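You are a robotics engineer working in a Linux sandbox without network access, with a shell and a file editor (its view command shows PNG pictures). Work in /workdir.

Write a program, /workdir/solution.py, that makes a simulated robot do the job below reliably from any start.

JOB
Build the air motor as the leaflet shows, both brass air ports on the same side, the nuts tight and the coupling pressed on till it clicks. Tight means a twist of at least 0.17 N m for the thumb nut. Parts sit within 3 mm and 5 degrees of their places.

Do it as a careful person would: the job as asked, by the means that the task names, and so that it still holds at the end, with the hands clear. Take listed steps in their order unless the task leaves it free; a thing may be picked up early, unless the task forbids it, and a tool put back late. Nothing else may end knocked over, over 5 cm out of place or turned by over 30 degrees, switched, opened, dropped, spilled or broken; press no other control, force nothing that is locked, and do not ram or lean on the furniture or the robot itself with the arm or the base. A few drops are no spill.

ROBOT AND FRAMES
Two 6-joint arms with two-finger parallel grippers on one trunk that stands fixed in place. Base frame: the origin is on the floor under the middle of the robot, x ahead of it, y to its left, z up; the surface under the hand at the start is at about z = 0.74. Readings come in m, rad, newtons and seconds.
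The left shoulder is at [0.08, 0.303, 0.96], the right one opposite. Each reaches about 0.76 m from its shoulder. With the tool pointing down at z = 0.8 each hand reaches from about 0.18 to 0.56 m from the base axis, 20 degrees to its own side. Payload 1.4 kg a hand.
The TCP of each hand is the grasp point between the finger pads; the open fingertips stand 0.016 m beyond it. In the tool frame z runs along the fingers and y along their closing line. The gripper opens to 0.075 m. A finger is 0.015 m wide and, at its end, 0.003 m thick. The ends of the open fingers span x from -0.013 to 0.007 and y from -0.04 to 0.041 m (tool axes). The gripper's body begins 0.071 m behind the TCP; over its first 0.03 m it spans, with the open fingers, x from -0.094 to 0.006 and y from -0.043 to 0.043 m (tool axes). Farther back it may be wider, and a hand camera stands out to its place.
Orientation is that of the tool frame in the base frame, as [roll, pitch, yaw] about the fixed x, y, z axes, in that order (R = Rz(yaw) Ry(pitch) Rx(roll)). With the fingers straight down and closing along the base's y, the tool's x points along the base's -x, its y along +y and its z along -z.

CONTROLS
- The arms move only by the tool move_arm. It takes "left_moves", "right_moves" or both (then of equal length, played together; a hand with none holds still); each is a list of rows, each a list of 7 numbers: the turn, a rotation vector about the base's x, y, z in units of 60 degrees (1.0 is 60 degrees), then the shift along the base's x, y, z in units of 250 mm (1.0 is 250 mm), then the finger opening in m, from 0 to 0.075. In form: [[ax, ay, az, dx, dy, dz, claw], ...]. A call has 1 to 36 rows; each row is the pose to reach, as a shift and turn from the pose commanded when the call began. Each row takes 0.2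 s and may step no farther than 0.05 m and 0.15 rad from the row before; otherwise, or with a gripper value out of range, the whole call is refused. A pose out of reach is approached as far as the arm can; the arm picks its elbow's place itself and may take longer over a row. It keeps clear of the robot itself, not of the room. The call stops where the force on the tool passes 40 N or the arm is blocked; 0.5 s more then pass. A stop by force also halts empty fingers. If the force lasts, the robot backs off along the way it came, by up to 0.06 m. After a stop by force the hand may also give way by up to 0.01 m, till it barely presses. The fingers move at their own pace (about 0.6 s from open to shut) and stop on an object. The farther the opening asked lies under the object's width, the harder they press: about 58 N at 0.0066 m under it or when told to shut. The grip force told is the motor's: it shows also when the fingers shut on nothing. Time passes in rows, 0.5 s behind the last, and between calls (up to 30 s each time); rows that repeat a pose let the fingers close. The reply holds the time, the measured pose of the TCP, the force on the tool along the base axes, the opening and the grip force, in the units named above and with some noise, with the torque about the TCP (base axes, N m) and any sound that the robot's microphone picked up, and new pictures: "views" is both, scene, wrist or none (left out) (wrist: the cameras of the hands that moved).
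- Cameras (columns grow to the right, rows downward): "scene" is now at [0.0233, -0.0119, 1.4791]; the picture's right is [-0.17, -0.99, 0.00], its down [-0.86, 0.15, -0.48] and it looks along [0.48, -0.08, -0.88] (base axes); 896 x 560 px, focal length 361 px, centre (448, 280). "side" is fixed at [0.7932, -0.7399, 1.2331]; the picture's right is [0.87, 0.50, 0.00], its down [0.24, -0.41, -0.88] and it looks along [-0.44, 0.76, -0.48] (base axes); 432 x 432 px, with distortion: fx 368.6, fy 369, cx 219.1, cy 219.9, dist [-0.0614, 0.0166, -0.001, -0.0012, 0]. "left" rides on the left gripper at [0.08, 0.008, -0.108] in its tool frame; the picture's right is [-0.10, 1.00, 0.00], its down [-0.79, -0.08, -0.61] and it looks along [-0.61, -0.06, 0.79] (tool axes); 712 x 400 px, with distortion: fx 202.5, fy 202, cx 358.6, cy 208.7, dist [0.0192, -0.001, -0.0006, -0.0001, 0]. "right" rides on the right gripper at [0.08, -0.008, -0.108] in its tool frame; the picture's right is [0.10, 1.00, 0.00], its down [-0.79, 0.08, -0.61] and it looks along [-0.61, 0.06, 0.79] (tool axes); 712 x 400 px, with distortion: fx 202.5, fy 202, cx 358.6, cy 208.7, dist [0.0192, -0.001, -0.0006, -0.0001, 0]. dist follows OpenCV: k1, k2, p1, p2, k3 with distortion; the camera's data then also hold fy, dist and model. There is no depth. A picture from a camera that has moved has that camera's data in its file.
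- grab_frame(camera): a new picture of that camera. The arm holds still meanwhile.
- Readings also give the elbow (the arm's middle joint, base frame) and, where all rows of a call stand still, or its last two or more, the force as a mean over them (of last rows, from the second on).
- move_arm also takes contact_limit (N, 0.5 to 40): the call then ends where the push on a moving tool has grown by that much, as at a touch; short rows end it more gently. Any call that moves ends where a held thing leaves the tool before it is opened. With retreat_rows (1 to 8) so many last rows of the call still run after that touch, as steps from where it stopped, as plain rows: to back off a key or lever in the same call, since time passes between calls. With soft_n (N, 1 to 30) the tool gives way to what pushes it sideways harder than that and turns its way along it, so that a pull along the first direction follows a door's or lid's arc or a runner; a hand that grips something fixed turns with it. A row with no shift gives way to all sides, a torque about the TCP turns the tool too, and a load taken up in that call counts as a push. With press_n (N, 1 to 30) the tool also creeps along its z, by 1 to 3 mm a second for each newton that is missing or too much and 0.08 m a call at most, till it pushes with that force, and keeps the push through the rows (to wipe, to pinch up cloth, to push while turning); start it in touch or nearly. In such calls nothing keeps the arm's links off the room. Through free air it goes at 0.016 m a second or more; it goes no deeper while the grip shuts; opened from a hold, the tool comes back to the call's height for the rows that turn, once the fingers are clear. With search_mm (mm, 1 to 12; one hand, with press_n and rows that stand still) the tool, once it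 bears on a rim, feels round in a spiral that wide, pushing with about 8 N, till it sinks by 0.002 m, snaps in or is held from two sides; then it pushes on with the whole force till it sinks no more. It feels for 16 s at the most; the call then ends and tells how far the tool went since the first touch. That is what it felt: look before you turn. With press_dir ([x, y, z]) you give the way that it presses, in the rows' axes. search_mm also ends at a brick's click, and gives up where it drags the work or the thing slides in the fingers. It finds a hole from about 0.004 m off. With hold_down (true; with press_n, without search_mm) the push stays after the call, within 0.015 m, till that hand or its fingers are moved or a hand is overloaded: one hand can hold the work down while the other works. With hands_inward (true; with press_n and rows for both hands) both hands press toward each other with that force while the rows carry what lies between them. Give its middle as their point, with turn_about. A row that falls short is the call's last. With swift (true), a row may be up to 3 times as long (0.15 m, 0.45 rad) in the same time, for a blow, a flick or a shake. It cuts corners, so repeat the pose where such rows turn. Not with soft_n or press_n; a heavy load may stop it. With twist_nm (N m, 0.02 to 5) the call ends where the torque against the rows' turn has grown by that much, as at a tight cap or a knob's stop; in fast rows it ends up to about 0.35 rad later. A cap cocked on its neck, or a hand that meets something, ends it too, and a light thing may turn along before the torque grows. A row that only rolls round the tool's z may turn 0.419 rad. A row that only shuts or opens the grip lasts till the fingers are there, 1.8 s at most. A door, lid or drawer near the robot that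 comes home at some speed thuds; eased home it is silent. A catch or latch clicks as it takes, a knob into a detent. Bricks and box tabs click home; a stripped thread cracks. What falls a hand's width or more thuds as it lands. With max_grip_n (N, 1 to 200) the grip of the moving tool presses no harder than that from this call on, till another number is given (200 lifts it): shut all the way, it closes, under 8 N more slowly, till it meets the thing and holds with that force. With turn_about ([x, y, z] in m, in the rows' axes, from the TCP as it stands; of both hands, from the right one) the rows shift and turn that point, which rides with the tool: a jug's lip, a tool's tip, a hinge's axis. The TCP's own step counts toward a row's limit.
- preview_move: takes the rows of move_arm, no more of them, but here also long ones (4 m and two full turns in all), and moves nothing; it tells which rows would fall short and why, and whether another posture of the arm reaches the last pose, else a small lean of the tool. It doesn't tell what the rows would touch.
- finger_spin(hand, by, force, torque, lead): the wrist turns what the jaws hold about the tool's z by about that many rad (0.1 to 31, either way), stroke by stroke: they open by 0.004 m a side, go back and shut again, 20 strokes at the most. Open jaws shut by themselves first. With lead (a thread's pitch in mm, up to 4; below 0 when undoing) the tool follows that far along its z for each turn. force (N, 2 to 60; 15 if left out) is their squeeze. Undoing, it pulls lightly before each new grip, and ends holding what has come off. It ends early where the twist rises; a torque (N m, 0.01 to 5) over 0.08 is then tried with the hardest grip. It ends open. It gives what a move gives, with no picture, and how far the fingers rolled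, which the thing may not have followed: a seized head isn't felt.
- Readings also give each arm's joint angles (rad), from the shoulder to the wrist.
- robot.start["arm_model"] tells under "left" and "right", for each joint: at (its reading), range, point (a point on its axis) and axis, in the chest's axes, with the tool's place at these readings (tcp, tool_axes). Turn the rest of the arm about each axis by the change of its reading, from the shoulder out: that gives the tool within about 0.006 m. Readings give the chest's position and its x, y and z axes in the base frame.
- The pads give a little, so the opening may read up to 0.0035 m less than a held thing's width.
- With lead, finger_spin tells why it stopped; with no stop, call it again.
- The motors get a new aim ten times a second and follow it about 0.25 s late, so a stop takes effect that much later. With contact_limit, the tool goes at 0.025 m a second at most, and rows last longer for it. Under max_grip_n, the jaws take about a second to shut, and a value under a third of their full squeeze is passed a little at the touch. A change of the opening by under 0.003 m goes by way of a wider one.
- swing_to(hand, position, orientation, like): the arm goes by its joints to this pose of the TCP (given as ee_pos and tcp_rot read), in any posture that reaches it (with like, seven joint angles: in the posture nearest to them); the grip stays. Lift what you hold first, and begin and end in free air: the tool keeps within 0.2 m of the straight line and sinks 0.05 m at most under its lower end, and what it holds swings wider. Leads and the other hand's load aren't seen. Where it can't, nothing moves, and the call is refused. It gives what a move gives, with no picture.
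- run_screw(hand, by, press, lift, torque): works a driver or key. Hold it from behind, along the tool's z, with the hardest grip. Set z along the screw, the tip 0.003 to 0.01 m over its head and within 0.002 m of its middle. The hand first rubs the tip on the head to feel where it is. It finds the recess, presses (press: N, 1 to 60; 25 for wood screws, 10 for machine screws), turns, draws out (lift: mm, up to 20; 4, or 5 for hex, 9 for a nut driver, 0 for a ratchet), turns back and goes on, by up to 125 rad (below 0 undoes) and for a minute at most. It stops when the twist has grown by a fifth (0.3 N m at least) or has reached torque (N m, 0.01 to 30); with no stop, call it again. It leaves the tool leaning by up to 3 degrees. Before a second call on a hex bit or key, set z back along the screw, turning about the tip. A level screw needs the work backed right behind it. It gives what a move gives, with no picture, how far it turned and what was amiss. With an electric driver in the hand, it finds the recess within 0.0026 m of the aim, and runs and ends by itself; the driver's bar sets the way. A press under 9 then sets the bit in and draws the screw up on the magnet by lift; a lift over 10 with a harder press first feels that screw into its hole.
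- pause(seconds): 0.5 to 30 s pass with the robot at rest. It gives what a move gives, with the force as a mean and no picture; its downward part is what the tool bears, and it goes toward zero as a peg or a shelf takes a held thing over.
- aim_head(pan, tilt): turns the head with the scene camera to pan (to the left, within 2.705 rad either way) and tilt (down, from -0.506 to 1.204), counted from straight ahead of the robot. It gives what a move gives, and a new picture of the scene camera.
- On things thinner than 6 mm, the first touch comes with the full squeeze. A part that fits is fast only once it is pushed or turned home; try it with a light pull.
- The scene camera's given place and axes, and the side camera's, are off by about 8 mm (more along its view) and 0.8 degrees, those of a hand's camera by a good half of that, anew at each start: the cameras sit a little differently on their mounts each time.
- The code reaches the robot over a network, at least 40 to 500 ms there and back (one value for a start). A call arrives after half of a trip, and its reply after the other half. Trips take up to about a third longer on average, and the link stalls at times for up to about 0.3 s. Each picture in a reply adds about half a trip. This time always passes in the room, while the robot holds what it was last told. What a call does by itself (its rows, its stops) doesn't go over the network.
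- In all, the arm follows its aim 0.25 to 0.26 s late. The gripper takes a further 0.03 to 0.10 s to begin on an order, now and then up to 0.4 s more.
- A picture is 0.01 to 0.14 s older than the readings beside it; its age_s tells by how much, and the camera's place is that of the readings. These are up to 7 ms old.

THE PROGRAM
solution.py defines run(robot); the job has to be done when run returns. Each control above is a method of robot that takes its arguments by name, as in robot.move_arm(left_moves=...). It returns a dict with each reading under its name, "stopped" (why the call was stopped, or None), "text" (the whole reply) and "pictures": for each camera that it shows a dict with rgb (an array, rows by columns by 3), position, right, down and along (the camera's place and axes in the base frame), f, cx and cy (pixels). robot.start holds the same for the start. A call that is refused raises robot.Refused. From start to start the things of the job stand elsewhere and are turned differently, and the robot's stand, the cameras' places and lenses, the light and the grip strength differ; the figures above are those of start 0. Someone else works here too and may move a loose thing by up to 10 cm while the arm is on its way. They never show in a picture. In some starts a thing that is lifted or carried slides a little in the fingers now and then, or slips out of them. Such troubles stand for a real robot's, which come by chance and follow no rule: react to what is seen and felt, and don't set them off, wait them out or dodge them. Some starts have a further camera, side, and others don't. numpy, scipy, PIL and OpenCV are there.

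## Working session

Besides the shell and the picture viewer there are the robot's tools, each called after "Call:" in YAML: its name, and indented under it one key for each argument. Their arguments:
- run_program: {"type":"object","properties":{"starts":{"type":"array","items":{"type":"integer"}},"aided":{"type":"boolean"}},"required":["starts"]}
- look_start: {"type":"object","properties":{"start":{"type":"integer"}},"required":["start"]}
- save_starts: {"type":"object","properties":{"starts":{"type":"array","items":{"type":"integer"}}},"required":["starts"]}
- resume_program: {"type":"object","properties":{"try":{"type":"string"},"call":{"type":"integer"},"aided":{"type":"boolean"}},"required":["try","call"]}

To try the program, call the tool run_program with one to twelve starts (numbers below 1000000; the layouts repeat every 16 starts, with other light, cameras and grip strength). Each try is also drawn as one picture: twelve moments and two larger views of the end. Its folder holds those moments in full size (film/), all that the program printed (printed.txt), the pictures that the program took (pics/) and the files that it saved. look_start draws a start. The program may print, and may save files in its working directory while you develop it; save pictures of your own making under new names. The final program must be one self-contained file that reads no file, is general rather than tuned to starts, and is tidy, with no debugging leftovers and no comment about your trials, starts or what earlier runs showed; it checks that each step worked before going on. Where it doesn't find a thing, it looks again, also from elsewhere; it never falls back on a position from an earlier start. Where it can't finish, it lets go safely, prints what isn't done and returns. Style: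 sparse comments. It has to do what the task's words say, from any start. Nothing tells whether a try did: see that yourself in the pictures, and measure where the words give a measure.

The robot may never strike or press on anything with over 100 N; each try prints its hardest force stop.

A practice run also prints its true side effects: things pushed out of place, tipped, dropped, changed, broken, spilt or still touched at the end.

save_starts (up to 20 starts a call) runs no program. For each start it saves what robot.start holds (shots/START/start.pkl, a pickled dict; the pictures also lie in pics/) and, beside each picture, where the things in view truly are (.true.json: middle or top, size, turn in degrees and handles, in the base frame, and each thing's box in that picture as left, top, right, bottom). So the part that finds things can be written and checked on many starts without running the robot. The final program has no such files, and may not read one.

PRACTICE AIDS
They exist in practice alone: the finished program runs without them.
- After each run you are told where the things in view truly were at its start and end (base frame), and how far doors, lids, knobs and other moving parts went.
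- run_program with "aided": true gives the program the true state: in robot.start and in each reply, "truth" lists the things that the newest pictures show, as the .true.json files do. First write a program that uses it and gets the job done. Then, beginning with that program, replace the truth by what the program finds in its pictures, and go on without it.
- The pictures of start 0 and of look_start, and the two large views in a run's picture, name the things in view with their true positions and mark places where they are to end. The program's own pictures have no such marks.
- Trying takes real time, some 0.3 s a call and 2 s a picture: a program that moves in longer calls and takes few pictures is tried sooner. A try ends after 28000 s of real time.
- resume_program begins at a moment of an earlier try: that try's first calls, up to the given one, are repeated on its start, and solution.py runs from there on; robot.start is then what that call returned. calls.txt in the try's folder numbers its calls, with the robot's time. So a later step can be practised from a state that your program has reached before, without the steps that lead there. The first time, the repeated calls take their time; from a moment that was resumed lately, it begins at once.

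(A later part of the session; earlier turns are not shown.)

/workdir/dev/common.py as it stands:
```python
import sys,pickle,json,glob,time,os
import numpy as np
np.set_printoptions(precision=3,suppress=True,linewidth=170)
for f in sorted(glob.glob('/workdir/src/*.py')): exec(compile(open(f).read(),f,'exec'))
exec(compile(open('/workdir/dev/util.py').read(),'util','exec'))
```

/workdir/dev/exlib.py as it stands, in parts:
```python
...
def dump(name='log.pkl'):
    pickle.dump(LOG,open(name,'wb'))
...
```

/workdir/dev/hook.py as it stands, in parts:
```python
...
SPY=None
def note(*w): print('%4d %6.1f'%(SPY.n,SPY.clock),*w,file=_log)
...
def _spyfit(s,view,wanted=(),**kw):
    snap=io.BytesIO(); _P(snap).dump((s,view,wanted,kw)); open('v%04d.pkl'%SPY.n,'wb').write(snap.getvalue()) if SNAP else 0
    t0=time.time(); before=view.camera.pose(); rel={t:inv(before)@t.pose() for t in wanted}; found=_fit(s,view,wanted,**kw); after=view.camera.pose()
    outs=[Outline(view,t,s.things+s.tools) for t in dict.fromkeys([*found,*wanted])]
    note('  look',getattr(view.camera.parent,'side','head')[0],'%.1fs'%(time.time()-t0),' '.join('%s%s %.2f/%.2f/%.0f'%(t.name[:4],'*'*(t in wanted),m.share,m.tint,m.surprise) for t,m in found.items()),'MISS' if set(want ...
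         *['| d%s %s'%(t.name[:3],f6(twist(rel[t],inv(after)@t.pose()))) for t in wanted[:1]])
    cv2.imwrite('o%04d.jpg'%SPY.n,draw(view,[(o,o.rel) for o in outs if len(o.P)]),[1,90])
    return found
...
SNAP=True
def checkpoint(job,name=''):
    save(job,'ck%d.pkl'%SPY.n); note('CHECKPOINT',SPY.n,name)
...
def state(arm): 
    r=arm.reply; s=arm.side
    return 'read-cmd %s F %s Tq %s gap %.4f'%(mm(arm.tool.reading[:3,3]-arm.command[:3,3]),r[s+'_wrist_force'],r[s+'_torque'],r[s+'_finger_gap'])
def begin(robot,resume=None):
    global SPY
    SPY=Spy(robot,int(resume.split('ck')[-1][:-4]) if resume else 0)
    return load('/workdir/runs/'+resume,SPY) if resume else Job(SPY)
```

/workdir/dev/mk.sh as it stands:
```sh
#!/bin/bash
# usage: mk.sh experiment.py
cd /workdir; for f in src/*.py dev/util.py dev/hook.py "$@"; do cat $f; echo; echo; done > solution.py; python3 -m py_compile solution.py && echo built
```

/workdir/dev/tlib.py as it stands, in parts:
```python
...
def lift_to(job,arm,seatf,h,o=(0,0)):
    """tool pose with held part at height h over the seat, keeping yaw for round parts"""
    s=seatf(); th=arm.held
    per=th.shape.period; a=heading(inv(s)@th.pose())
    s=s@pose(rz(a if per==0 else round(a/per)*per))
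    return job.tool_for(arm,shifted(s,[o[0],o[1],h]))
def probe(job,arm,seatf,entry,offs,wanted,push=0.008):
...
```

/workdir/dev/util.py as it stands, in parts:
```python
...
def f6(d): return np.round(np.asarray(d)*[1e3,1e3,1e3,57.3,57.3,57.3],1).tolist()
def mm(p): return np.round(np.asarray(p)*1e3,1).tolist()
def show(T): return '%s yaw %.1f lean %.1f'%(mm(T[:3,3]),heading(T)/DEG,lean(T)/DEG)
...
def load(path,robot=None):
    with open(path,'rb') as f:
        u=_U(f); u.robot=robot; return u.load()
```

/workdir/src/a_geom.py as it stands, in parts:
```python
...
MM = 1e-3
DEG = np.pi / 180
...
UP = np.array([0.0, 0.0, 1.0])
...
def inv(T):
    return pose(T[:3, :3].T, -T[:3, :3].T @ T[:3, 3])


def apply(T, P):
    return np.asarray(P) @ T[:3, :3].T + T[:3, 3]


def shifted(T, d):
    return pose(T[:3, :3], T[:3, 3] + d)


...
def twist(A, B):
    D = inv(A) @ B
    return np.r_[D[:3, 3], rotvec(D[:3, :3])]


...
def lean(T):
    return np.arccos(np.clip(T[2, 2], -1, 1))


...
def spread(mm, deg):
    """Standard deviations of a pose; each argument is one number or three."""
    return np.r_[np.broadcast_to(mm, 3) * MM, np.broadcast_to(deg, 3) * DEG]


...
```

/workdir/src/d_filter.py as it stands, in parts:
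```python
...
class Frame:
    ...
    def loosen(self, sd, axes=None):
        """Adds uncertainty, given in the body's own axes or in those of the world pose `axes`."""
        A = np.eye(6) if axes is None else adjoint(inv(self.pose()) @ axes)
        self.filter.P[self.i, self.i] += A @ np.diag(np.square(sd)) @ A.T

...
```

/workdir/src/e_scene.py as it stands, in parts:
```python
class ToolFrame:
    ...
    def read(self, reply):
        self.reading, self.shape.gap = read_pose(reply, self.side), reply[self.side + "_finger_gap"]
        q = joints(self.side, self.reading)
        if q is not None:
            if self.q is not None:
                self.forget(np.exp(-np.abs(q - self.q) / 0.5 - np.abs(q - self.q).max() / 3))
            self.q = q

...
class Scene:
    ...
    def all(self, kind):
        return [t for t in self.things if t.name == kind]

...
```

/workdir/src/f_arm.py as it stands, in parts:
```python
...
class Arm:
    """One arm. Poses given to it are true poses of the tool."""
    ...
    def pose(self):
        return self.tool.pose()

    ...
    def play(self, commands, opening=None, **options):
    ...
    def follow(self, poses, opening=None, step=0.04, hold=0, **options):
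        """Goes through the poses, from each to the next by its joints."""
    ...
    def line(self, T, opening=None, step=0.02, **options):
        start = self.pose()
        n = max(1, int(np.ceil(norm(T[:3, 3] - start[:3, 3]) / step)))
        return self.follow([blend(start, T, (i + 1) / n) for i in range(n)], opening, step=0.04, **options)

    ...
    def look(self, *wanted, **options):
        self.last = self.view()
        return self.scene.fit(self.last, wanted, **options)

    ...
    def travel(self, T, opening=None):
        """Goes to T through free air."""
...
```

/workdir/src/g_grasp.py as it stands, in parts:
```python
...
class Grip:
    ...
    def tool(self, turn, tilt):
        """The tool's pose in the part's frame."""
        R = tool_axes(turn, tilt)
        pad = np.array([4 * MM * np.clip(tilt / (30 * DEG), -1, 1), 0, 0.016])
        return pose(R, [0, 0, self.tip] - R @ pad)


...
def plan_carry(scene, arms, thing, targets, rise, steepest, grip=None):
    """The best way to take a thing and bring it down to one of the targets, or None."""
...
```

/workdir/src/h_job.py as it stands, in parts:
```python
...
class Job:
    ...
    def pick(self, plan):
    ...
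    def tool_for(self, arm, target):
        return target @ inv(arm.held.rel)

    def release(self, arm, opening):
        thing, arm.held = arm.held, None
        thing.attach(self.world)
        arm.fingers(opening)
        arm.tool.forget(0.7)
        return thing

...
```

```bash
cd /workdir; cut -c1-190 runs/006_start12/dev.log
```

```text
   2    2.2   look l 0.6s plat 0.82/0.85/1 cyli 0.80/0.83/1 bear 0.80/0.54/0 bear 0.78/0.50/0 coup 0.88/0.59/1 nut 0.87/0.60/1 
   5    7.7   look r 0.9s plat 0.87/0.93/4 cyli 0.89/0.91/1 bear 0.83/0.39/0 bear 0.83/0.31/0 coup 0.91/0.64/0 roto 0.88/0.28/1 
   6   11.7 plan right 0.7106184372598023 [500.0, 10.1, 761.0] yaw 103.0 lean 180.0
   8   15.7   look r 0.3s base* 0.71/0.67/3  | dbas [2.5, 4.1, 0.2, 0.4, -0.3, -0.3]
  10   17.5   look r 0.4s base* 0.74/0.55/2  | dbas [-0.7, 0.0, 0.1, -0.1, 0.0, -0.0]
  13   19.9   look r 0.4s base* 0.73/0.45/6  | dbas [0.7, -0.6, -0.3, -0.1, 0.0, -0.0]
  14   22.2 closed 0.0539 55.3
  16   23.1   look r 0.4s base* 0.72/0.39/1 nut 0.93/0.47/1  | dbas [0.0, -0.1, 0.0, -0.4, 0.1, -0.0]
  16   23.1 read-cmd [-10.1, -6.8, -21.5] F [-0.4, -1.2, -4.4] Tq [0.05, -0.03, 0.01] gap 0.0539
  18   29.3   look r 0.5s base* 0.74/0.24/1 nut 0.94/0.82/1  | dbas [0.0, -0.0, -0.0, 0.0, 0.1, 0.0]
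  22   33.5   look r 0.4s base* 0.79/0.47/4  | dbas [-1.3, -0.7, 1.1, -0.1, -0.2, 0.1]
  22   33.5 base [330.7, -43.1, 740.0] yaw 89.9 lean 0.0
  22   33.5 CHECKPOINT 22 
```

```bash
cd /workdir; python3 - <<'E'
s=open('dev/hook.py').read()
s=s.replace('''def checkpoint(''','''_play=Arm.play
def _spyplay(s,commands,opening=None,**kw):
    r=_play(s,commands,opening,**kw)
    with open('moves.pkl','ab') as f: pickle.dump(dict(n=SPY.n,side=s.side,cmd=s.command,read=s.tool.reading,F=r[s.side+'_wrist_force'],Tq=r[s.side+'_torque'],held=s.held and s.held.name,kw=kw,true=s.pose()),f)
    return r
Arm.play=_spyplay
def checkpoint(''')
open('dev/hook.py','w').write(s)
E
cat > dev/t2.py <<'E'
def run(robot):
    job=begin(robot,'006_start12/ck22.pkl'); sc=job.scene
    L,R=job.arms
    base=sc.all('base')[0]
    b=sc.all('bearing')[0]; seatf=lambda:base.pose()@pose(None,[0,0,0.008])
    plan=plan_carry(sc,job.arms,b,[shifted(seatf(),UP*0.005)],0.075,30*DEG); arm=plan.arm
    note('plan',plan.arm.side,plan.cost,show(b.pose()@plan.hold),show(plan.target@plan.hold))
    job.pick(plan); note(state(arm))
    arm.travel(job.tool_for(arm,shifted(plan.target,UP*0.075))); arm.look(b,base)
    arm.line(lift_to(job,arm,seatf,0.025)); arm.look(b,base)
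    checkpoint(job)
    probe(job,arm,seatf,0.008,[(0,0),(0.7,0),(0,0.7),(-1.2,0),(0,-1.2),(2,0),(0,2),(0,0)],[base])
    job.release(arm,0.036); b.loosen(spread([1,1,3],[3,3,0])); arm.line(shifted(arm.pose(),UP*0.02)); arm.look(b,base); note('final',show(inv(base.pose())@b.pose()))
    checkpoint(job)
E
dev/mk.sh dev/tlib.py dev/t2.py
```

```text
built
```

Call:
resume_program:
  try: "006_start12"
  call: 22

```text
start 12: the program ran to its end; ended at 146 s after 110 calls; force stops 0; side effects: none; picture: runs/007_start12/film.png
truly, at the start (base frame, m): motor base middle [0.499, 0.009, 0.781], turned -44.0 degrees; motor cylinder middle [0.289, 0.104, 0.76], turned 127.0 degrees; slotted rotor middle [0.39, 0.257, 0.779], turned -169.0 degrees; end plate middle [0.421, -0.207, 0.747], turned -56.0 degrees; ball bearing middle [0.525, 0.195, 0.77], turned -90.0 degrees; ball bearing middle [0.525, 0.146, 0.77], turned -91.0 degrees; fibre vane middle [0.52, -0.15, 0.765], turned 0.0 degrees; fibre vane middle [0.52, -0.19, 0.765], turned 0.0 degrees; fibre vane middle [0.52, -0.23, 0.765], turned 0.0 degrees; fibre vane middle [0.52, -0.27, 0.765], turned 0.0 degrees; thumb nut middle [0.587, -0.023, 0.753], turned 18.0 degrees; thumb nut middle [0.584, -0.184, 0.753], turned -39.0 degrees; drive coupling middle [0.397, 0.091, 0.756], turned 20.0 degrees
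truly, at the end (base frame, m): motor base middle [0.334, -0.042, 0.781], turned 91.0 degrees; motor cylinder middle [0.289, 0.104, 0.76], turned 127.0 degrees; slotted rotor middle [0.39, 0.257, 0.779], turned -169.0 degrees; end plate middle [0.421, -0.207, 0.747], turned -56.0 degrees; ball bearing middle [0.332, -0.042, 0.757], turned -92.0 degrees; ball bearing middle [0.525, 0.146, 0.77], turned -91.0 degrees; fibre vane middle [0.52, -0.15, 0.765], turned 0.0 degrees; fibre vane middle [0.52, -0.19, 0.765], turned 0.0 degrees; fibre vane middle [0.52, -0.23, 0.765], turned 0.0 degrees; fibre vane middle [0.52, -0.27, 0.765], turned 0.0 degrees; thumb nut middle [0.587, -0.023, 0.753], turned 18.0 degrees; thumb nut middle [0.584, -0.184, 0.753], turned -39.0 degrees; drive coupling middle [0.397, 0.091, 0.756], turned 20.0 degrees; leaflet middle [0.768, 0.068, 0.873], turned -81.0 degrees
```

```bash
cd /workdir; ls runs; cut -c1-170 runs/007*/dev.log
```

```text
002_start0
003_start12
004_start12
005_start12
006_start12
007_start12
  22    0.0 plan left 1.8642813232416953 [525.0, 195.1, 785.4] yaw 105.0 lean 180.0 [330.7, -43.1, 772.5] yaw 104.9 lean 180.0
  25   41.8   look l 0.7s cyli 0.92/0.90/4 bear* 0.75/0.59/2 bear 0.78/0.52/1 roto 0.78/0.47/1  | dbea [2.7, -1.2, -1.0, 0.3, 0.4, -0.3]
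  27   43.8   look l 0.6s cyli 0.89/0.91/2 bear* 0.76/0.57/1 bear 0.76/0.48/0 base 0.86/0.41/1  | dbea [0.1, 0.6, -0.2, 0.1, 0.0, -0.0]
  30   46.5   look l 0.6s cyli 0.87/0.92/4 bear* 0.77/0.57/2 bear 0.70/0.45/0 base 0.82/0.41/1  | dbea [0.1, -0.2, 0.5, -0.0, -0.1, -0.0]
  31   48.5 closed 0.0244 55.1
  33   49.4   look l 0.6s cyli 0.89/0.91/1 bear* 0.84/0.54/0 roto 0.80/0.44/2 base 0.86/0.42/1  | dbea [-0.1, -0.0, -0.2, -0.0, -0.0, -0.0]
  33   49.4 read-cmd [-1.6, 1.5, -5.8] F [-0.6, 0.1, -2.7] Tq [-0.02, -0.07, 0.05] gap 0.0244
  35   52.8   look l 0.7s bear* 0.76/0.51/0 nut 0.91/0.82/2 base* 0.75/0.70/2 nut 0.91/0.73/0 vane 0.92/0.58/0  | dbea [0.0, 0.0, -0.0, 0.0, -0.0, 0.0]
  37   55.1   look l 0.7s nut 0.90/0.84/7 bear* 0.67/0.49/0 base* 0.71/0.48/5 nut 0.89/0.76/0 vane 0.92/0.60/0  | dbea [-0.1, -0.0, 0.1, 0.0, 0.0, 0.0]
  37   55.1 CHECKPOINT 37 
  39   57.0   look l 0.6s nut 0.88/0.84/4 base* 0.73/0.43/5 nut 0.86/0.77/0 bear* 0.59/0.37/1 vane 0.92/0.62/0  | dbea [-0.0, -0.0, 0.0, -0.0, 0.0, -0.0]
  47   64.0   look l 0.6s nut 0.90/0.85/0 base* 0.74/0.34/1 nut 0.89/0.77/0 bear* 0.61/0.31/0 vane 0.92/0.61/0  | dbea [0.0, 0.0, -0.0, 0.0, -0.0, 0.0]
  47   64.0 PROBE [0.0, 0.0] before [-0.3, 0.1, 9.0] lean 0.1 read-cmd [-0.7, -0.8, 0.0] F [-0.3, -2.2, 0.5] Tq [-0.03, 0.02, 0.02] gap 0.0244
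  48   66.4    after [0.6, -0.3, 5.7] read-cmd [0.1, -1.2, 4.7] F [-1.1, 1.1, 2.2] Tq [0.04, 0.01, 0.02] gap 0.0244
  49   66.4   look l 0.6s nut 0.87/0.86/1 nut 0.87/0.77/0 base* 0.70/0.33/1 bear* 0.64/0.31/2 vane 0.92/0.64/0  | dbea [-0.3, -0.2, -0.2, 0.3, 0.4, -0.0]
  49   66.4    seen [0.1, -0.2, 5.7] lean 0.6 base moved [0.1, -0.3, 0.0, -0.0, 0.0, -0.0]
  51   68.2   look l 0.6s nut 0.89/0.86/1 base* 0.74/0.35/9 nut 0.90/0.77/0 bear* 0.63/0.32/2 vane 0.92/0.62/0  | dbea [-0.1, -0.2, 0.0, -0.3, 0.3, -0.0]
  59   75.4   look l 0.6s nut 0.89/0.84/0 base* 0.72/0.36/1 nut 0.89/0.76/0 bear* 0.59/0.28/1 vane 0.91/0.63/0  | dbea [0.0, 0.0, 0.0, -0.2, -0.0, -0.0]
  59   75.4 PROBE [0.7, 0.0] before [0.7, -0.1, 10.1] lean 0.5 read-cmd [-0.9, -0.0, -2.1] F [-0.9, 0.7, 0.2] Tq [0.04, -0.05, 0.0] gap 0.0244
  60   77.8    after [1.4, -1.2, 7.0] read-cmd [-0.2, -1.0, 2.8] F [-1.8, 2.0, 1.5] Tq [0.0, -0.03, -0.02] gap 0.0244
  61   77.8   look l 0.5s nut 0.87/0.86/1 base* 0.69/0.35/1 nut 0.87/0.75/0 bear* 0.55/0.28/0 vane 0.92/0.62/0  | dbea [-0.1, 0.1, -0.0, -0.7, 0.2, -0.0]
  61   77.8    seen [1.6, -0.9, 7.1] lean 0.9 base moved [-0.0, 0.0, 0.0, -0.0, 0.0, -0.0]
  63   79.4   look l 0.6s nut 0.88/0.86/19 base* 0.70/0.32/3 nut 0.87/0.77/0 bear* 0.63/0.30/0 vane 0.92/0.61/0  | dbea [0.0, -0.0, 0.0, -0.3, 0.1, -0.0]
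  71   86.7   look l 0.5s nut 0.89/0.84/3 base* 0.72/0.33/1 nut 0.88/0.76/0 bear* 0.61/0.32/0 vane 0.93/0.62/0  | dbea [0.0, 0.0, -0.0, 0.3, -0.0, 0.0]
  71   86.7 PROBE [0.0, 0.7] before [0.2, 0.3, 8.9] lean 0.4 read-cmd [0.4, -0.7, 1.2] F [-2.0, 3.6, 0.3] Tq [0.04, -0.02, -0.03] gap 0.0244
  72   89.0    after [1.2, -0.2, 5.8] read-cmd [1.4, -1.2, 6.0] F [-0.1, -1.3, 1.6] Tq [-0.05, -0.01, -0.02] gap 0.0244
  73   89.0   look l 0.6s nut 0.88/0.84/7 base* 0.70/0.32/1 nut 0.86/0.76/1 bear* 0.64/0.30/1 vane 0.92/0.62/0  | dbea [-0.3, -0.1, -0.1, 0.2, -0.1, 0.0]
  73   89.0    seen [0.6, -0.4, 5.8] lean 0.8 base moved [0.1, -0.2, 0.0, -0.0, 0.0, 0.1]
  75   90.8   look l 0.6s nut 0.89/0.84/0 base* 0.75/0.36/3 bear* 0.63/0.33/2 nut 0.88/0.75/0 vane 0.92/0.62/0  | dbea [0.1, 0.0, 0.0, 0.2, -0.0, -0.0]
  83   97.9   look l 0.6s nut 0.89/0.85/5 base* 0.71/0.33/2 nut 0.85/0.76/0 bear* 0.62/0.35/0 vane 0.92/0.63/0  | dbea [-0.1, -0.1, 0.1, -0.2, 0.1, -0.0]
  83   97.9 PROBE [-1.2, 0.0] before [-1.7, 0.9, 8.6] lean 0.4 read-cmd [1.0, 0.1, -1.1] F [1.9, -2.8, -0.2] Tq [0.03, 0.02, 0.0] gap 0.0244
  84  100.2    after [-1.6, -0.5, 5.9] read-cmd [1.0, -1.3, 4.2] F [0.5, -0.3, 0.9] Tq [0.02, 0.03, -0.01] gap 0.0244
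  85  100.2   look l 0.7s nut 0.88/0.85/11 base* 0.72/0.32/1 nut 0.86/0.75/0 bear* 0.64/0.33/0 vane 0.93/0.62/0  | dbea [0.0, -0.0, -0.0, 0.3, 0.4, -0.0]
  85  100.2    seen [-0.9, -0.3, 6.3] lean 0.4 base moved [-0.1, 0.2, 0.0, -0.0, 0.0, -0.0]
  87  102.2   look l 0.5s nut 0.88/0.85/31 base* 0.72/0.36/6 nut 0.88/0.76/0 bear* 0.62/0.35/0 vane 0.92/0.65/0  | dbea [0.0, -0.1, 0.0, -0.1, -0.2, -0.0]
  95  109.2   look l 0.8s nut 0.89/0.85/3 base* 0.73/0.35/1 nut 0.86/0.77/0 bear* 0.63/0.32/0 vane 0.92/0.64/0  | dbea [0.1, 0.0, -0.0, 0.2, -0.1, 0.0]
  95  109.2 PROBE [0.0, -1.2] before [-0.4, -0.7, 9.4] lean 0.1 read-cmd [-0.3, -0.1, -0.7] F [-2.9, 2.8, -0.5] Tq [-0.02, 0.01, -0.01] gap 0.0244
  96  111.7    after [0.6, -2.1, 7.0] read-cmd [0.6, -1.4, 4.9] F [-0.3, -0.9, 1.4] Tq [-0.11, -0.03, 0.03] gap 0.0244
  97  111.7   look l 0.7s nut 0.89/0.87/0 base* 0.68/0.35/0 nut 0.86/0.77/0 bear* 0.57/0.30/0 vane 0.92/0.64/0  | dbea [-0.0, 0.2, 0.0, -0.1, 0.2, -0.0]
  97  111.7    seen [0.8, -2.0, 7.1] lean 0.2 base moved [0.0, -0.0, 0.0, -0.0, 0.0, -0.1]
  99  113.6   look l 0.6s nut 0.90/0.85/10 base* 0.72/0.35/1 nut 0.84/0.77/0 bear* 0.63/0.31/1 vane 0.92/0.62/0  | dbea [0.1, 0.0, 0.0, 0.1, -0.1, -0.0]
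 107  120.7   look l 0.5s nut 0.89/0.85/2 base* 0.73/0.37/1 nut 0.86/0.76/0 bear* 0.61/0.30/0 vane 0.93/0.60/0  | dbea [-0.0, 0.0, 0.0, -0.2, -0.1, -0.0]
 107  120.7 PROBE [2.0, 0.0] before [2.2, -0.9, 9.9] lean 0.4 read-cmd [-1.5, -0.7, 0.1] F [-0.2, 0.4, 0.1] Tq [0.07, -0.04, 0.02] gap 0.0244
 108  123.0    after [2.5, -1.7, 7.0] read-cmd [-1.2, -1.5, 5.2] F [-1.9, 2.2, 2.1] Tq [0.04, -0.03, 0.0] gap 0.0244
 109  123.0   look l 0.5s nut 0.88/0.86/1 base* 0.73/0.36/2 nut 0.87/0.75/0 bear* 0.58/0.30/0 vane 0.93/0.65/0  | dbea [-0.1, 0.0, -0.0, -0.3, 0.0, -0.0]
 109  123.0    seen [2.5, -1.9, 7.2] lean 0.7 base moved [0.1, -0.2, 0.0, -0.0, 0.0, 0.5]
 111  124.7   look l 0.5s nut 0.90/0.86/15 nut 0.88/0.76/2 base* 0.75/0.29/7 bear* 0.60/0.30/0 vane 0.94/0.63/1  | dbea [0.0, -0.1, 0.0, -0.2, 0.1, 0.0]
 118  130.8   look l 0.7s nut 0.89/0.84/2 base* 0.69/0.33/1 nut 0.90/0.76/0 bear* 0.60/0.28/0 vane 0.92/0.61/0  | dbea [-0.1, -0.0, 0.0, -0.2, 0.1, -0.0]
 118  130.8 PROBE [0.0, 2.0] before [0.2, 2.2, 9.7] lean 0.5 read-cmd [-0.3, 0.6, -3.6] F [-0.1, 0.8, -0.7] Tq [-0.02, 0.03, 0.0] gap 0.0244
 119  133.3    after [1.2, 0.4, 7.1] read-cmd [0.5, -1.1, 1.7] F [-1.3, 3.2, -0.4] Tq [-0.04, -0.02, -0.03] gap 0.0244
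 120  133.3   look l 0.7s nut 0.88/0.85/2 base* 0.69/0.33/0 nut 0.88/0.76/0 bear* 0.60/0.27/0 vane 0.92/0.65/0  | dbea [-0.2, -0.1, -0.0, -0.4, 0.2, -0.0]
 120  133.3    seen [1.3, 0.7, 7.2] lean 0.6 base moved [-0.0, 0.0, 0.0, -0.0, 0.0, 0.2]
 122  135.2   look l 0.5s nut 0.90/0.85/10 base* 0.74/0.33/1 nut 0.87/0.77/0 bear* 0.69/0.31/1 vane 0.92/0.61/0  | dbea [-0.1, -0.1, 0.1, -0.5, 0.1, -0.0]
 127  139.5   look l 0.5s nut 0.90/0.85/1 base* 0.73/0.35/0 nut 0.87/0.76/0 bear* 0.61/0.33/1 vane 0.93/0.61/0  | dbea [0.1, 0.1, -0.0, 0.2, -0.1, 0.0]
 127  139.5 PROBE [0.0, 0.0] before [-0.0, -0.3, 10.4] lean 0.2 read-cmd [-0.2, 1.1, -2.3] F [-0.1, 0.9, -0.3] Tq [-0.03, 0.02, -0.03] gap 0.0244
 128  141.8    after [1.2, -2.5, 7.3] read-cmd [0.9, -1.0, 2.6] F [-0.5, 0.2, 0.2] Tq [0.01, 0.03, -0.02] gap 0.0244
 129  141.8   look l 0.6s nut 0.89/0.84/0 base* 0.72/0.35/0 nut 0.85/0.77/1 bear* 0.59/0.31/0 vane 0.93/0.62/0  | dbea [-0.0, 0.1, -0.0, 0.1, 0.1, -0.0]
 129  141.8    seen [1.3, -2.4, 7.5] lean 0.6 base moved [-0.1, -0.1, 0.0, -0.0, 0.0, 0.0]
 132  145.4   look l 0.6s nut 0.89/0.84/1 base* 0.71/0.47/0 bear* 0.65/0.27/6 nut 0.85/0.75/0 vane 0.92/0.63/0  | dbea [-1.0, 0.4, -4.8, 1.2, -3.5, 0.1]
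 132  145.4 final [-1.3, -1.0, 9.9] yaw 179.7 lean 4.1
 132  145.4 CHECKPOINT 132 
```

```bash
cd /workdir; cat > dev/mont.py <<'E'
import sys,cv2,numpy as np,glob
# mont.py run n1 n2 ... [box=x0,y0,x1,y1 in original px] [s=scale] [raw=1] [c=cols]
run=glob.glob('/workdir/runs/%s*'%sys.argv[1])[0]; o=dict(a.split('=') for a in sys.argv[2:] if '=' in a); ns=[int(a) for a in sys.argv[2:] if '=' not in a]
box=[int(v) for v in o.get('box','276,120,436,260').split(',')]; s=float(o.get('s',3)); c=int(o.get('c',3)); ims=[]
for n in ns:
    if 'raw' in o:
        p=sorted(glob.glob(run+'/raw%04d.png'%n))[0]; im=cv2.imread(p); k=1
    else: im=cv2.imread(run+'/o%04d.jpg'%n); k=2
    im=cv2.resize(im[box[1]*k:box[3]*k,box[0]*k:box[2]*k],None,fx=s/k,fy=s/k,interpolation=cv2.INTER_CUBIC if s>=k else cv2.INTER_AREA)
    if 'g' in o: im=(255*(im/255.)**float(o['g'])).astype(np.uint8)
    cv2.putText(im,str(n),(4,14),0,0.5,(255,255,255)); ims.append(im)
while len(ims)%c: ims.append(ims[0]*0)
cv2.imwrite('/workdir/w/a.png',np.vstack([np.hstack(ims[i:i+c]) for i in range(0,len(ims),c)]))
E
sed -i "s|    cv2.imwrite('o%04d.jpg'|    cv2.imwrite('raw%04d.png'%SPY.n,view.rgb[...,::-1]); cv2.imwrite('o%04d.jpg'|" dev/hook.py
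python3 dev/mont.py 007 30 35 47 49 61 132; ls runs/007*/pics | head -3; python3 -c "
exec(open('dev/common.py').read())
j=load('runs/007_start12/ck37.pkl'); b=j.left.held; print(show(inv(b.rel)), mm(apply(inv(b.rel),[0,0,0.016])))"
```

```text
028_right.json
028_right.png
032_left.json
[0.4, 0.1, 18.3] yaw -164.9 lean 179.9 [0.5, 0.1, 2.3]
```

View /workdir/w/a.png

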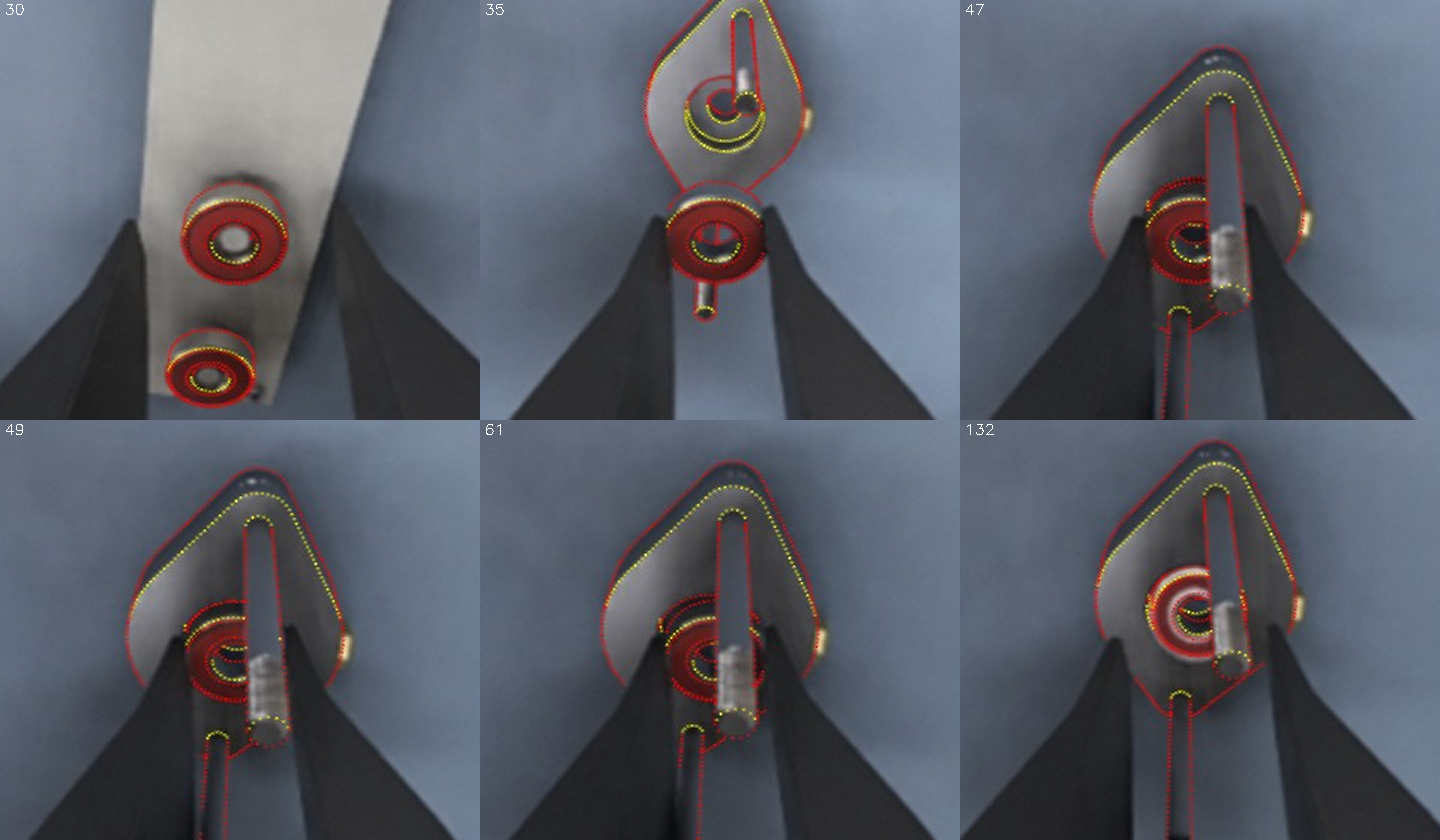

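```bash
cd /workdir; cat >> dev/tlib.py <<'E'
def spiral(radius,n,turns):
    t=(np.arange(n)+1)/n; return np.c_[np.cos(2*np.pi*turns*t),np.sin(2*np.pi*turns*t),0*t]*(radius*np.sqrt(t))[:,None]
def approach(job,arm,seatf,entry,o,wanted):
    th=arm.held
    arm.line(lift_to(job,arm,seatf,entry+0.016,o)); arm.line(lift_to(job,arm,seatf,entry+0.005,o)); arm.look(th,*wanted)
    arm.follow([shifted(lift_to(job,arm,seatf,entry+0.003,o),arm.lead())])
    lead=arm.lead()
    note('APPROACH',mm(o),'at',mm(th.pose()[:3,3]-seatf()[:3,3]),'lean %.1f'%(lean(th.pose())/DEG),state(arm))
    return lead
def seen(job,arm,seatf,wanted,b0):
    th=arm.held
    note('   after',mm(th.pose()[:3,3]-seatf()[:3,3]),state(arm))
    wanted[0].loosen(spread([1,1,0],[0,0,1])); th.loosen(spread(0.3,1.5)); arm.look(th,*wanted)
    note('   seen',mm(th.pose()[:3,3]-seatf()[:3,3]),'lean %.1f'%(lean(th.pose())/DEG),'base moved',f6(twist(b0,wanted[0].pose())))
def probe2(job,arm,seatf,entry,offs,wanted,push=0.007,radius=0.004,builtin=False):
    th=arm.held
    for o in offs:
        o=np.array(o)*MM; lead=approach(job,arm,seatf,entry,o,wanted); b0=wanted[0].pose()
        T=shifted(lift_to(job,arm,seatf,entry-push,o),lead); arm.follow([T],step=0.003)
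        note('   pushed',mm(th.pose()[:3,3]-seatf()[:3,3]),state(arm))
        if builtin: arm.play([arm.command]*2,press_n=6,search_mm=4); arm.command=arm.tool.reading
        elif radius: c=arm.command; arm.play([shifted(c,d) for d in spiral(radius,24,3)]+[c])
        seen(job,arm,seatf,wanted,b0)
E
cat > dev/t3.py <<'E'
def run(robot):
    job=begin(robot,'007_start12/ck37.pkl'); sc=job.scene
    arm=job.left; base=sc.all('base')[0]; b=arm.held; seatf=lambda:base.pose()@pose(None,[0,0,0.008])
    probe2(job,arm,seatf,0.008,[(2,0),(0,2),(-2.5,0),(0,-2.5)],[base])
    probe2(job,arm,seatf,0.008,[(2,0),(0,-2.5)],[base],builtin=True)
    probe2(job,arm,seatf,0.008,[(0,0)],[base])
    arm.follow([shifted(arm.pose(),-UP*0.002)])
    job.release(arm,0.036); b.loosen(spread([1,1,3],[3,3,0])); arm.line(shifted(arm.pose(),UP*0.02)); arm.look(b,base); note('final',show(inv(base.pose())@b.pose()))
    T=pose(arm.pose()[:3,:3],seatf()[:3,3]+[0,0,0.008+0.016])
    arm.line(shifted(T,UP*0.01),0.014); arm.line(shifted(T,-UP*0.012),step=0.004); note('pressed',mm(arm.pose()[:3,3]-T[:3,3]),state(arm))
    arm.line(shifted(T,UP*0.03),0.036);  b.loosen(spread([1,1,3],[3,3,0])); arm.look(b,base); note('final',show(inv(base.pose())@b.pose()))
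    checkpoint(job)
E
dev/mk.sh dev/tlib.py dev/t3.py
```

```text
built
```

Call:
resume_program:
  try: "007_start12"
  call: 37

```text
start 12: the program ran to its end; ended at 166 s after 57 calls; force stops 0; side effects: none; picture: runs/008_start12/film.png
truly, at the start (base frame, m): motor base middle [0.499, 0.009, 0.781], turned -44.0 degrees; motor cylinder middle [0.289, 0.104, 0.76], turned 127.0 degrees; slotted rotor middle [0.39, 0.257, 0.779], turned -169.0 degrees; end plate middle [0.421, -0.207, 0.747], turned -56.0 degrees; ball bearing middle [0.525, 0.195, 0.77], turned -90.0 degrees; ball bearing middle [0.525, 0.146, 0.77], turned -91.0 degrees; fibre vane middle [0.52, -0.15, 0.765], turned 0.0 degrees; fibre vane middle [0.52, -0.19, 0.765], turned 0.0 degrees; fibre vane middle [0.52, -0.23, 0.765], turned 0.0 degrees; fibre vane middle [0.52, -0.27, 0.765], turned 0.0 degrees; thumb nut middle [0.587, -0.023, 0.753], turned 18.0 degrees; thumb nut middle [0.584, -0.184, 0.753], turned -39.0 degrees; drive coupling middle [0.397, 0.091, 0.756], turned 20.0 degrees
truly, at the end (base frame, m): motor base middle [0.335, -0.041, 0.781], turned 90.0 degrees; motor cylinder middle [0.289, 0.104, 0.76], turned 127.0 degrees; slotted rotor middle [0.39, 0.257, 0.779], turned -169.0 degrees; end plate middle [0.421, -0.207, 0.747], turned -56.0 degrees; ball bearing middle [0.333, -0.041, 0.757], turned -89.0 degrees; ball bearing middle [0.525, 0.146, 0.77], turned -91.0 degrees; fibre vane middle [0.52, -0.15, 0.765], turned 0.0 degrees; fibre vane middle [0.52, -0.19, 0.765], turned 0.0 degrees; fibre vane middle [0.52, -0.23, 0.765], turned 0.0 degrees; fibre vane middle [0.52, -0.27, 0.765], turned 0.0 degrees; thumb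 nut middle [0.587, -0.023, 0.753], turned 18.0 degrees; thumb nut middle [0.584, -0.184, 0.753], turned -39.0 degrees; drive coupling middle [0.397, 0.091, 0.756], turned 20.0 degrees; leaflet middle [0.768, 0.068, 0.873], turned -81.0 degrees
```

```bash
cd /workdir; grep -v look runs/008*/dev.log | cut -c1-250
```

```text
  41   58.9 APPROACH [2.0, 0.0] at [2.4, -1.2, 12.1] lean 0.4 read-cmd [0.3, -1.5, 3.4] F [-0.6, 0.3, 0.8] Tq [0.06, -0.02, -0.01] gap 0.0248
  42   60.4    pushed [2.0, -1.1, 8.0] read-cmd [0.2, -2.5, 10.4] F [-1.0, -1.2, 3.9] Tq [-0.04, -0.05, 0.0] gap 0.0248
  43   66.1    after [2.1, -1.2, 8.2] read-cmd [0.3, -2.6, 10.6] F [1.1, -2.3, 4.4] Tq [0.03, -0.01, 0.03] gap 0.0248
  44   66.1    seen [2.1, -0.5, 8.1] lean 0.7 base moved [-0.1, 0.0, 0.0, -0.0, 0.0, -0.2]
  48   70.2 APPROACH [0.0, 2.0] at [0.1, 3.1, 9.8] lean 0.2 read-cmd [0.8, -0.7, 1.9] F [1.1, 0.0, 0.1] Tq [0.03, 0.03, -0.02] gap 0.0246
  49   71.5    pushed [0.2, 2.3, 6.9] read-cmd [1.0, -0.3, 7.8] F [-0.8, 1.0, 2.4] Tq [-0.08, 0.01, -0.02] gap 0.0246
  50   77.4    after [0.5, 2.3, 7.2] read-cmd [1.3, -0.4, 8.1] F [6.3, -7.4, 2.2] Tq [0.07, 0.06, 0.03] gap 0.0246
  51   77.4    seen [0.5, 2.0, 7.9] lean 0.6 base moved [-0.4, -0.2, 0.0, -0.0, 0.0, 0.3]
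  55   81.7 APPROACH [-2.5, 0.0] at [-2.7, 0.7, 9.7] lean 0.2 read-cmd [1.7, -0.1, 1.9] F [1.0, 0.9, 0.0] Tq [0.04, 0.01, 0.01] gap 0.0246
  56   83.0    pushed [-2.3, -0.1, 7.9] read-cmd [1.9, -0.1, 8.7] F [1.4, 1.0, 3.1] Tq [-0.05, 0.06, 0.02] gap 0.0246
  57   88.7    after [-2.2, -0.2, 8.0] read-cmd [2.0, -0.3, 8.9] F [2.3, -2.6, 2.0] Tq [0.06, 0.11, 0.0] gap 0.0246
  58   88.7    seen [-2.4, -0.1, 8.0] lean 0.3 base moved [-0.2, 0.1, 0.0, -0.0, 0.0, 0.1]
  62   92.8 APPROACH [0.0, -2.5] at [-0.8, -3.4, 12.1] lean 0.4 read-cmd [1.0, -0.4, 2.6] F [-1.2, 0.7, 0.4] Tq [0.04, -0.01, 0.04] gap 0.0246
  63   94.2    pushed [-0.0, -3.3, 7.9] read-cmd [0.9, -1.0, 9.4] F [-1.1, 0.3, 3.8] Tq [-0.04, 0.0, 0.0] gap 0.0246
  64   99.9    after [-0.2, -3.6, 8.1] read-cmd [0.8, -1.4, 9.6] F [2.2, -3.6, 3.8] Tq [0.01, 0.03, 0.01] gap 0.0246
  65   99.9    seen [0.1, -3.4, 7.8] lean 0.1 base moved [0.2, 0.2, 0.0, -0.0, 0.0, -0.1]
  69  104.0 APPROACH [2.0, 0.0] at [0.5, 1.6, 7.8] lean 0.2 read-cmd [-0.7, -0.5, -0.1] F [-0.1, -1.6, 0.4] Tq [0.06, 0.02, 0.04] gap 0.0246
  70  105.3    pushed [1.3, 0.1, 7.2] read-cmd [-1.3, -0.3, 6.1] F [0.3, -1.9, 2.8] Tq [0.06, -0.04, 0.03] gap 0.0246
  71  123.6   <move_arm> ['the left tool went since the first touch: [0.0, -0.0002, -0.0002]']
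  71  123.6    after [-0.3, -0.1, 4.9] read-cmd [0.0, 0.0, 0.0] F [-3.4, 3.7, 9.1] Tq [0.01, 0.0, -0.03] gap 0.0246
  72  123.6    seen [0.0, 0.3, 5.5] lean 1.0 base moved [-0.3, -0.1, 0.0, -0.0, 0.0, 0.2]
  76  127.9 APPROACH [0.0, -2.5] at [-1.3, -0.7, 6.3] lean 0.7 read-cmd [-0.7, 3.6, -12.1] F [1.4, -1.3, 5.1] Tq [-0.01, 0.08, -0.04] gap 0.0246
  77  129.0    pushed [-0.9, -0.4, 5.8] read-cmd [-1.5, 5.5, -7.2] F [-3.0, 4.0, 6.4] Tq [-0.06, 0.06, 0.0] gap 0.0246
  78  145.9   <move_arm> ['the left tool went since the first touch: [0.0001, -0.0002, 0.0]']
  78  145.9    after [-0.9, -0.8, 5.4] read-cmd [0.0, 0.0, 0.0] F [-0.9, 2.3, 9.4] Tq [-0.04, 0.01, -0.01] gap 0.0246
  79  145.9    seen [-0.2, 0.3, 5.7] lean 1.8 base moved [-0.1, 0.0, 0.0, -0.0, 0.0, -0.2]
  83  149.9 APPROACH [0.0, 0.0] at [-0.2, 0.4, 6.7] lean 0.0 read-cmd [0.3, 0.7, -10.9] F [2.1, -3.6, 5.0] Tq [0.09, 0.15, -0.04] gap 0.0246
  84  151.0    pushed [0.3, 0.8, 6.5] read-cmd [0.6, 1.4, -5.4] F [3.9, -5.7, 6.5] Tq [0.14, 0.16, -0.02] gap 0.0246
  85  156.7    after [-0.7, -0.2, 6.3] read-cmd [-0.4, 0.4, -5.6] F [1.0, -1.1, 7.7] Tq [0.05, 0.17, 0.04] gap 0.0246
  86  156.7    seen [-0.3, 0.4, 6.2] lean 0.4 base moved [-0.1, 0.1, 0.0, -0.0, 0.0, 0.1]
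  88  160.5   <move_arm> ["left hand out of reach, approached as far as the arm can: row 1 (row 1: the arm can't take that pose from this posture; short by 0.0 m and 0.052 rad)"]
  90  161.7 final [1.1, 1.1, 11.1] yaw -178.4 lean 0.5
  92  164.8 pressed [3.1, -6.7, -1.2] read-cmd [3.0, -6.7, 11.2] F [3.0, -5.3, 11.0] Tq [-0.07, 0.2, 0.07] gap 0.0245
  94  165.9 final [1.4, 0.9, 10.8] yaw -178.5 lean 3.7
  94  165.9 CHECKPOINT 94 
```

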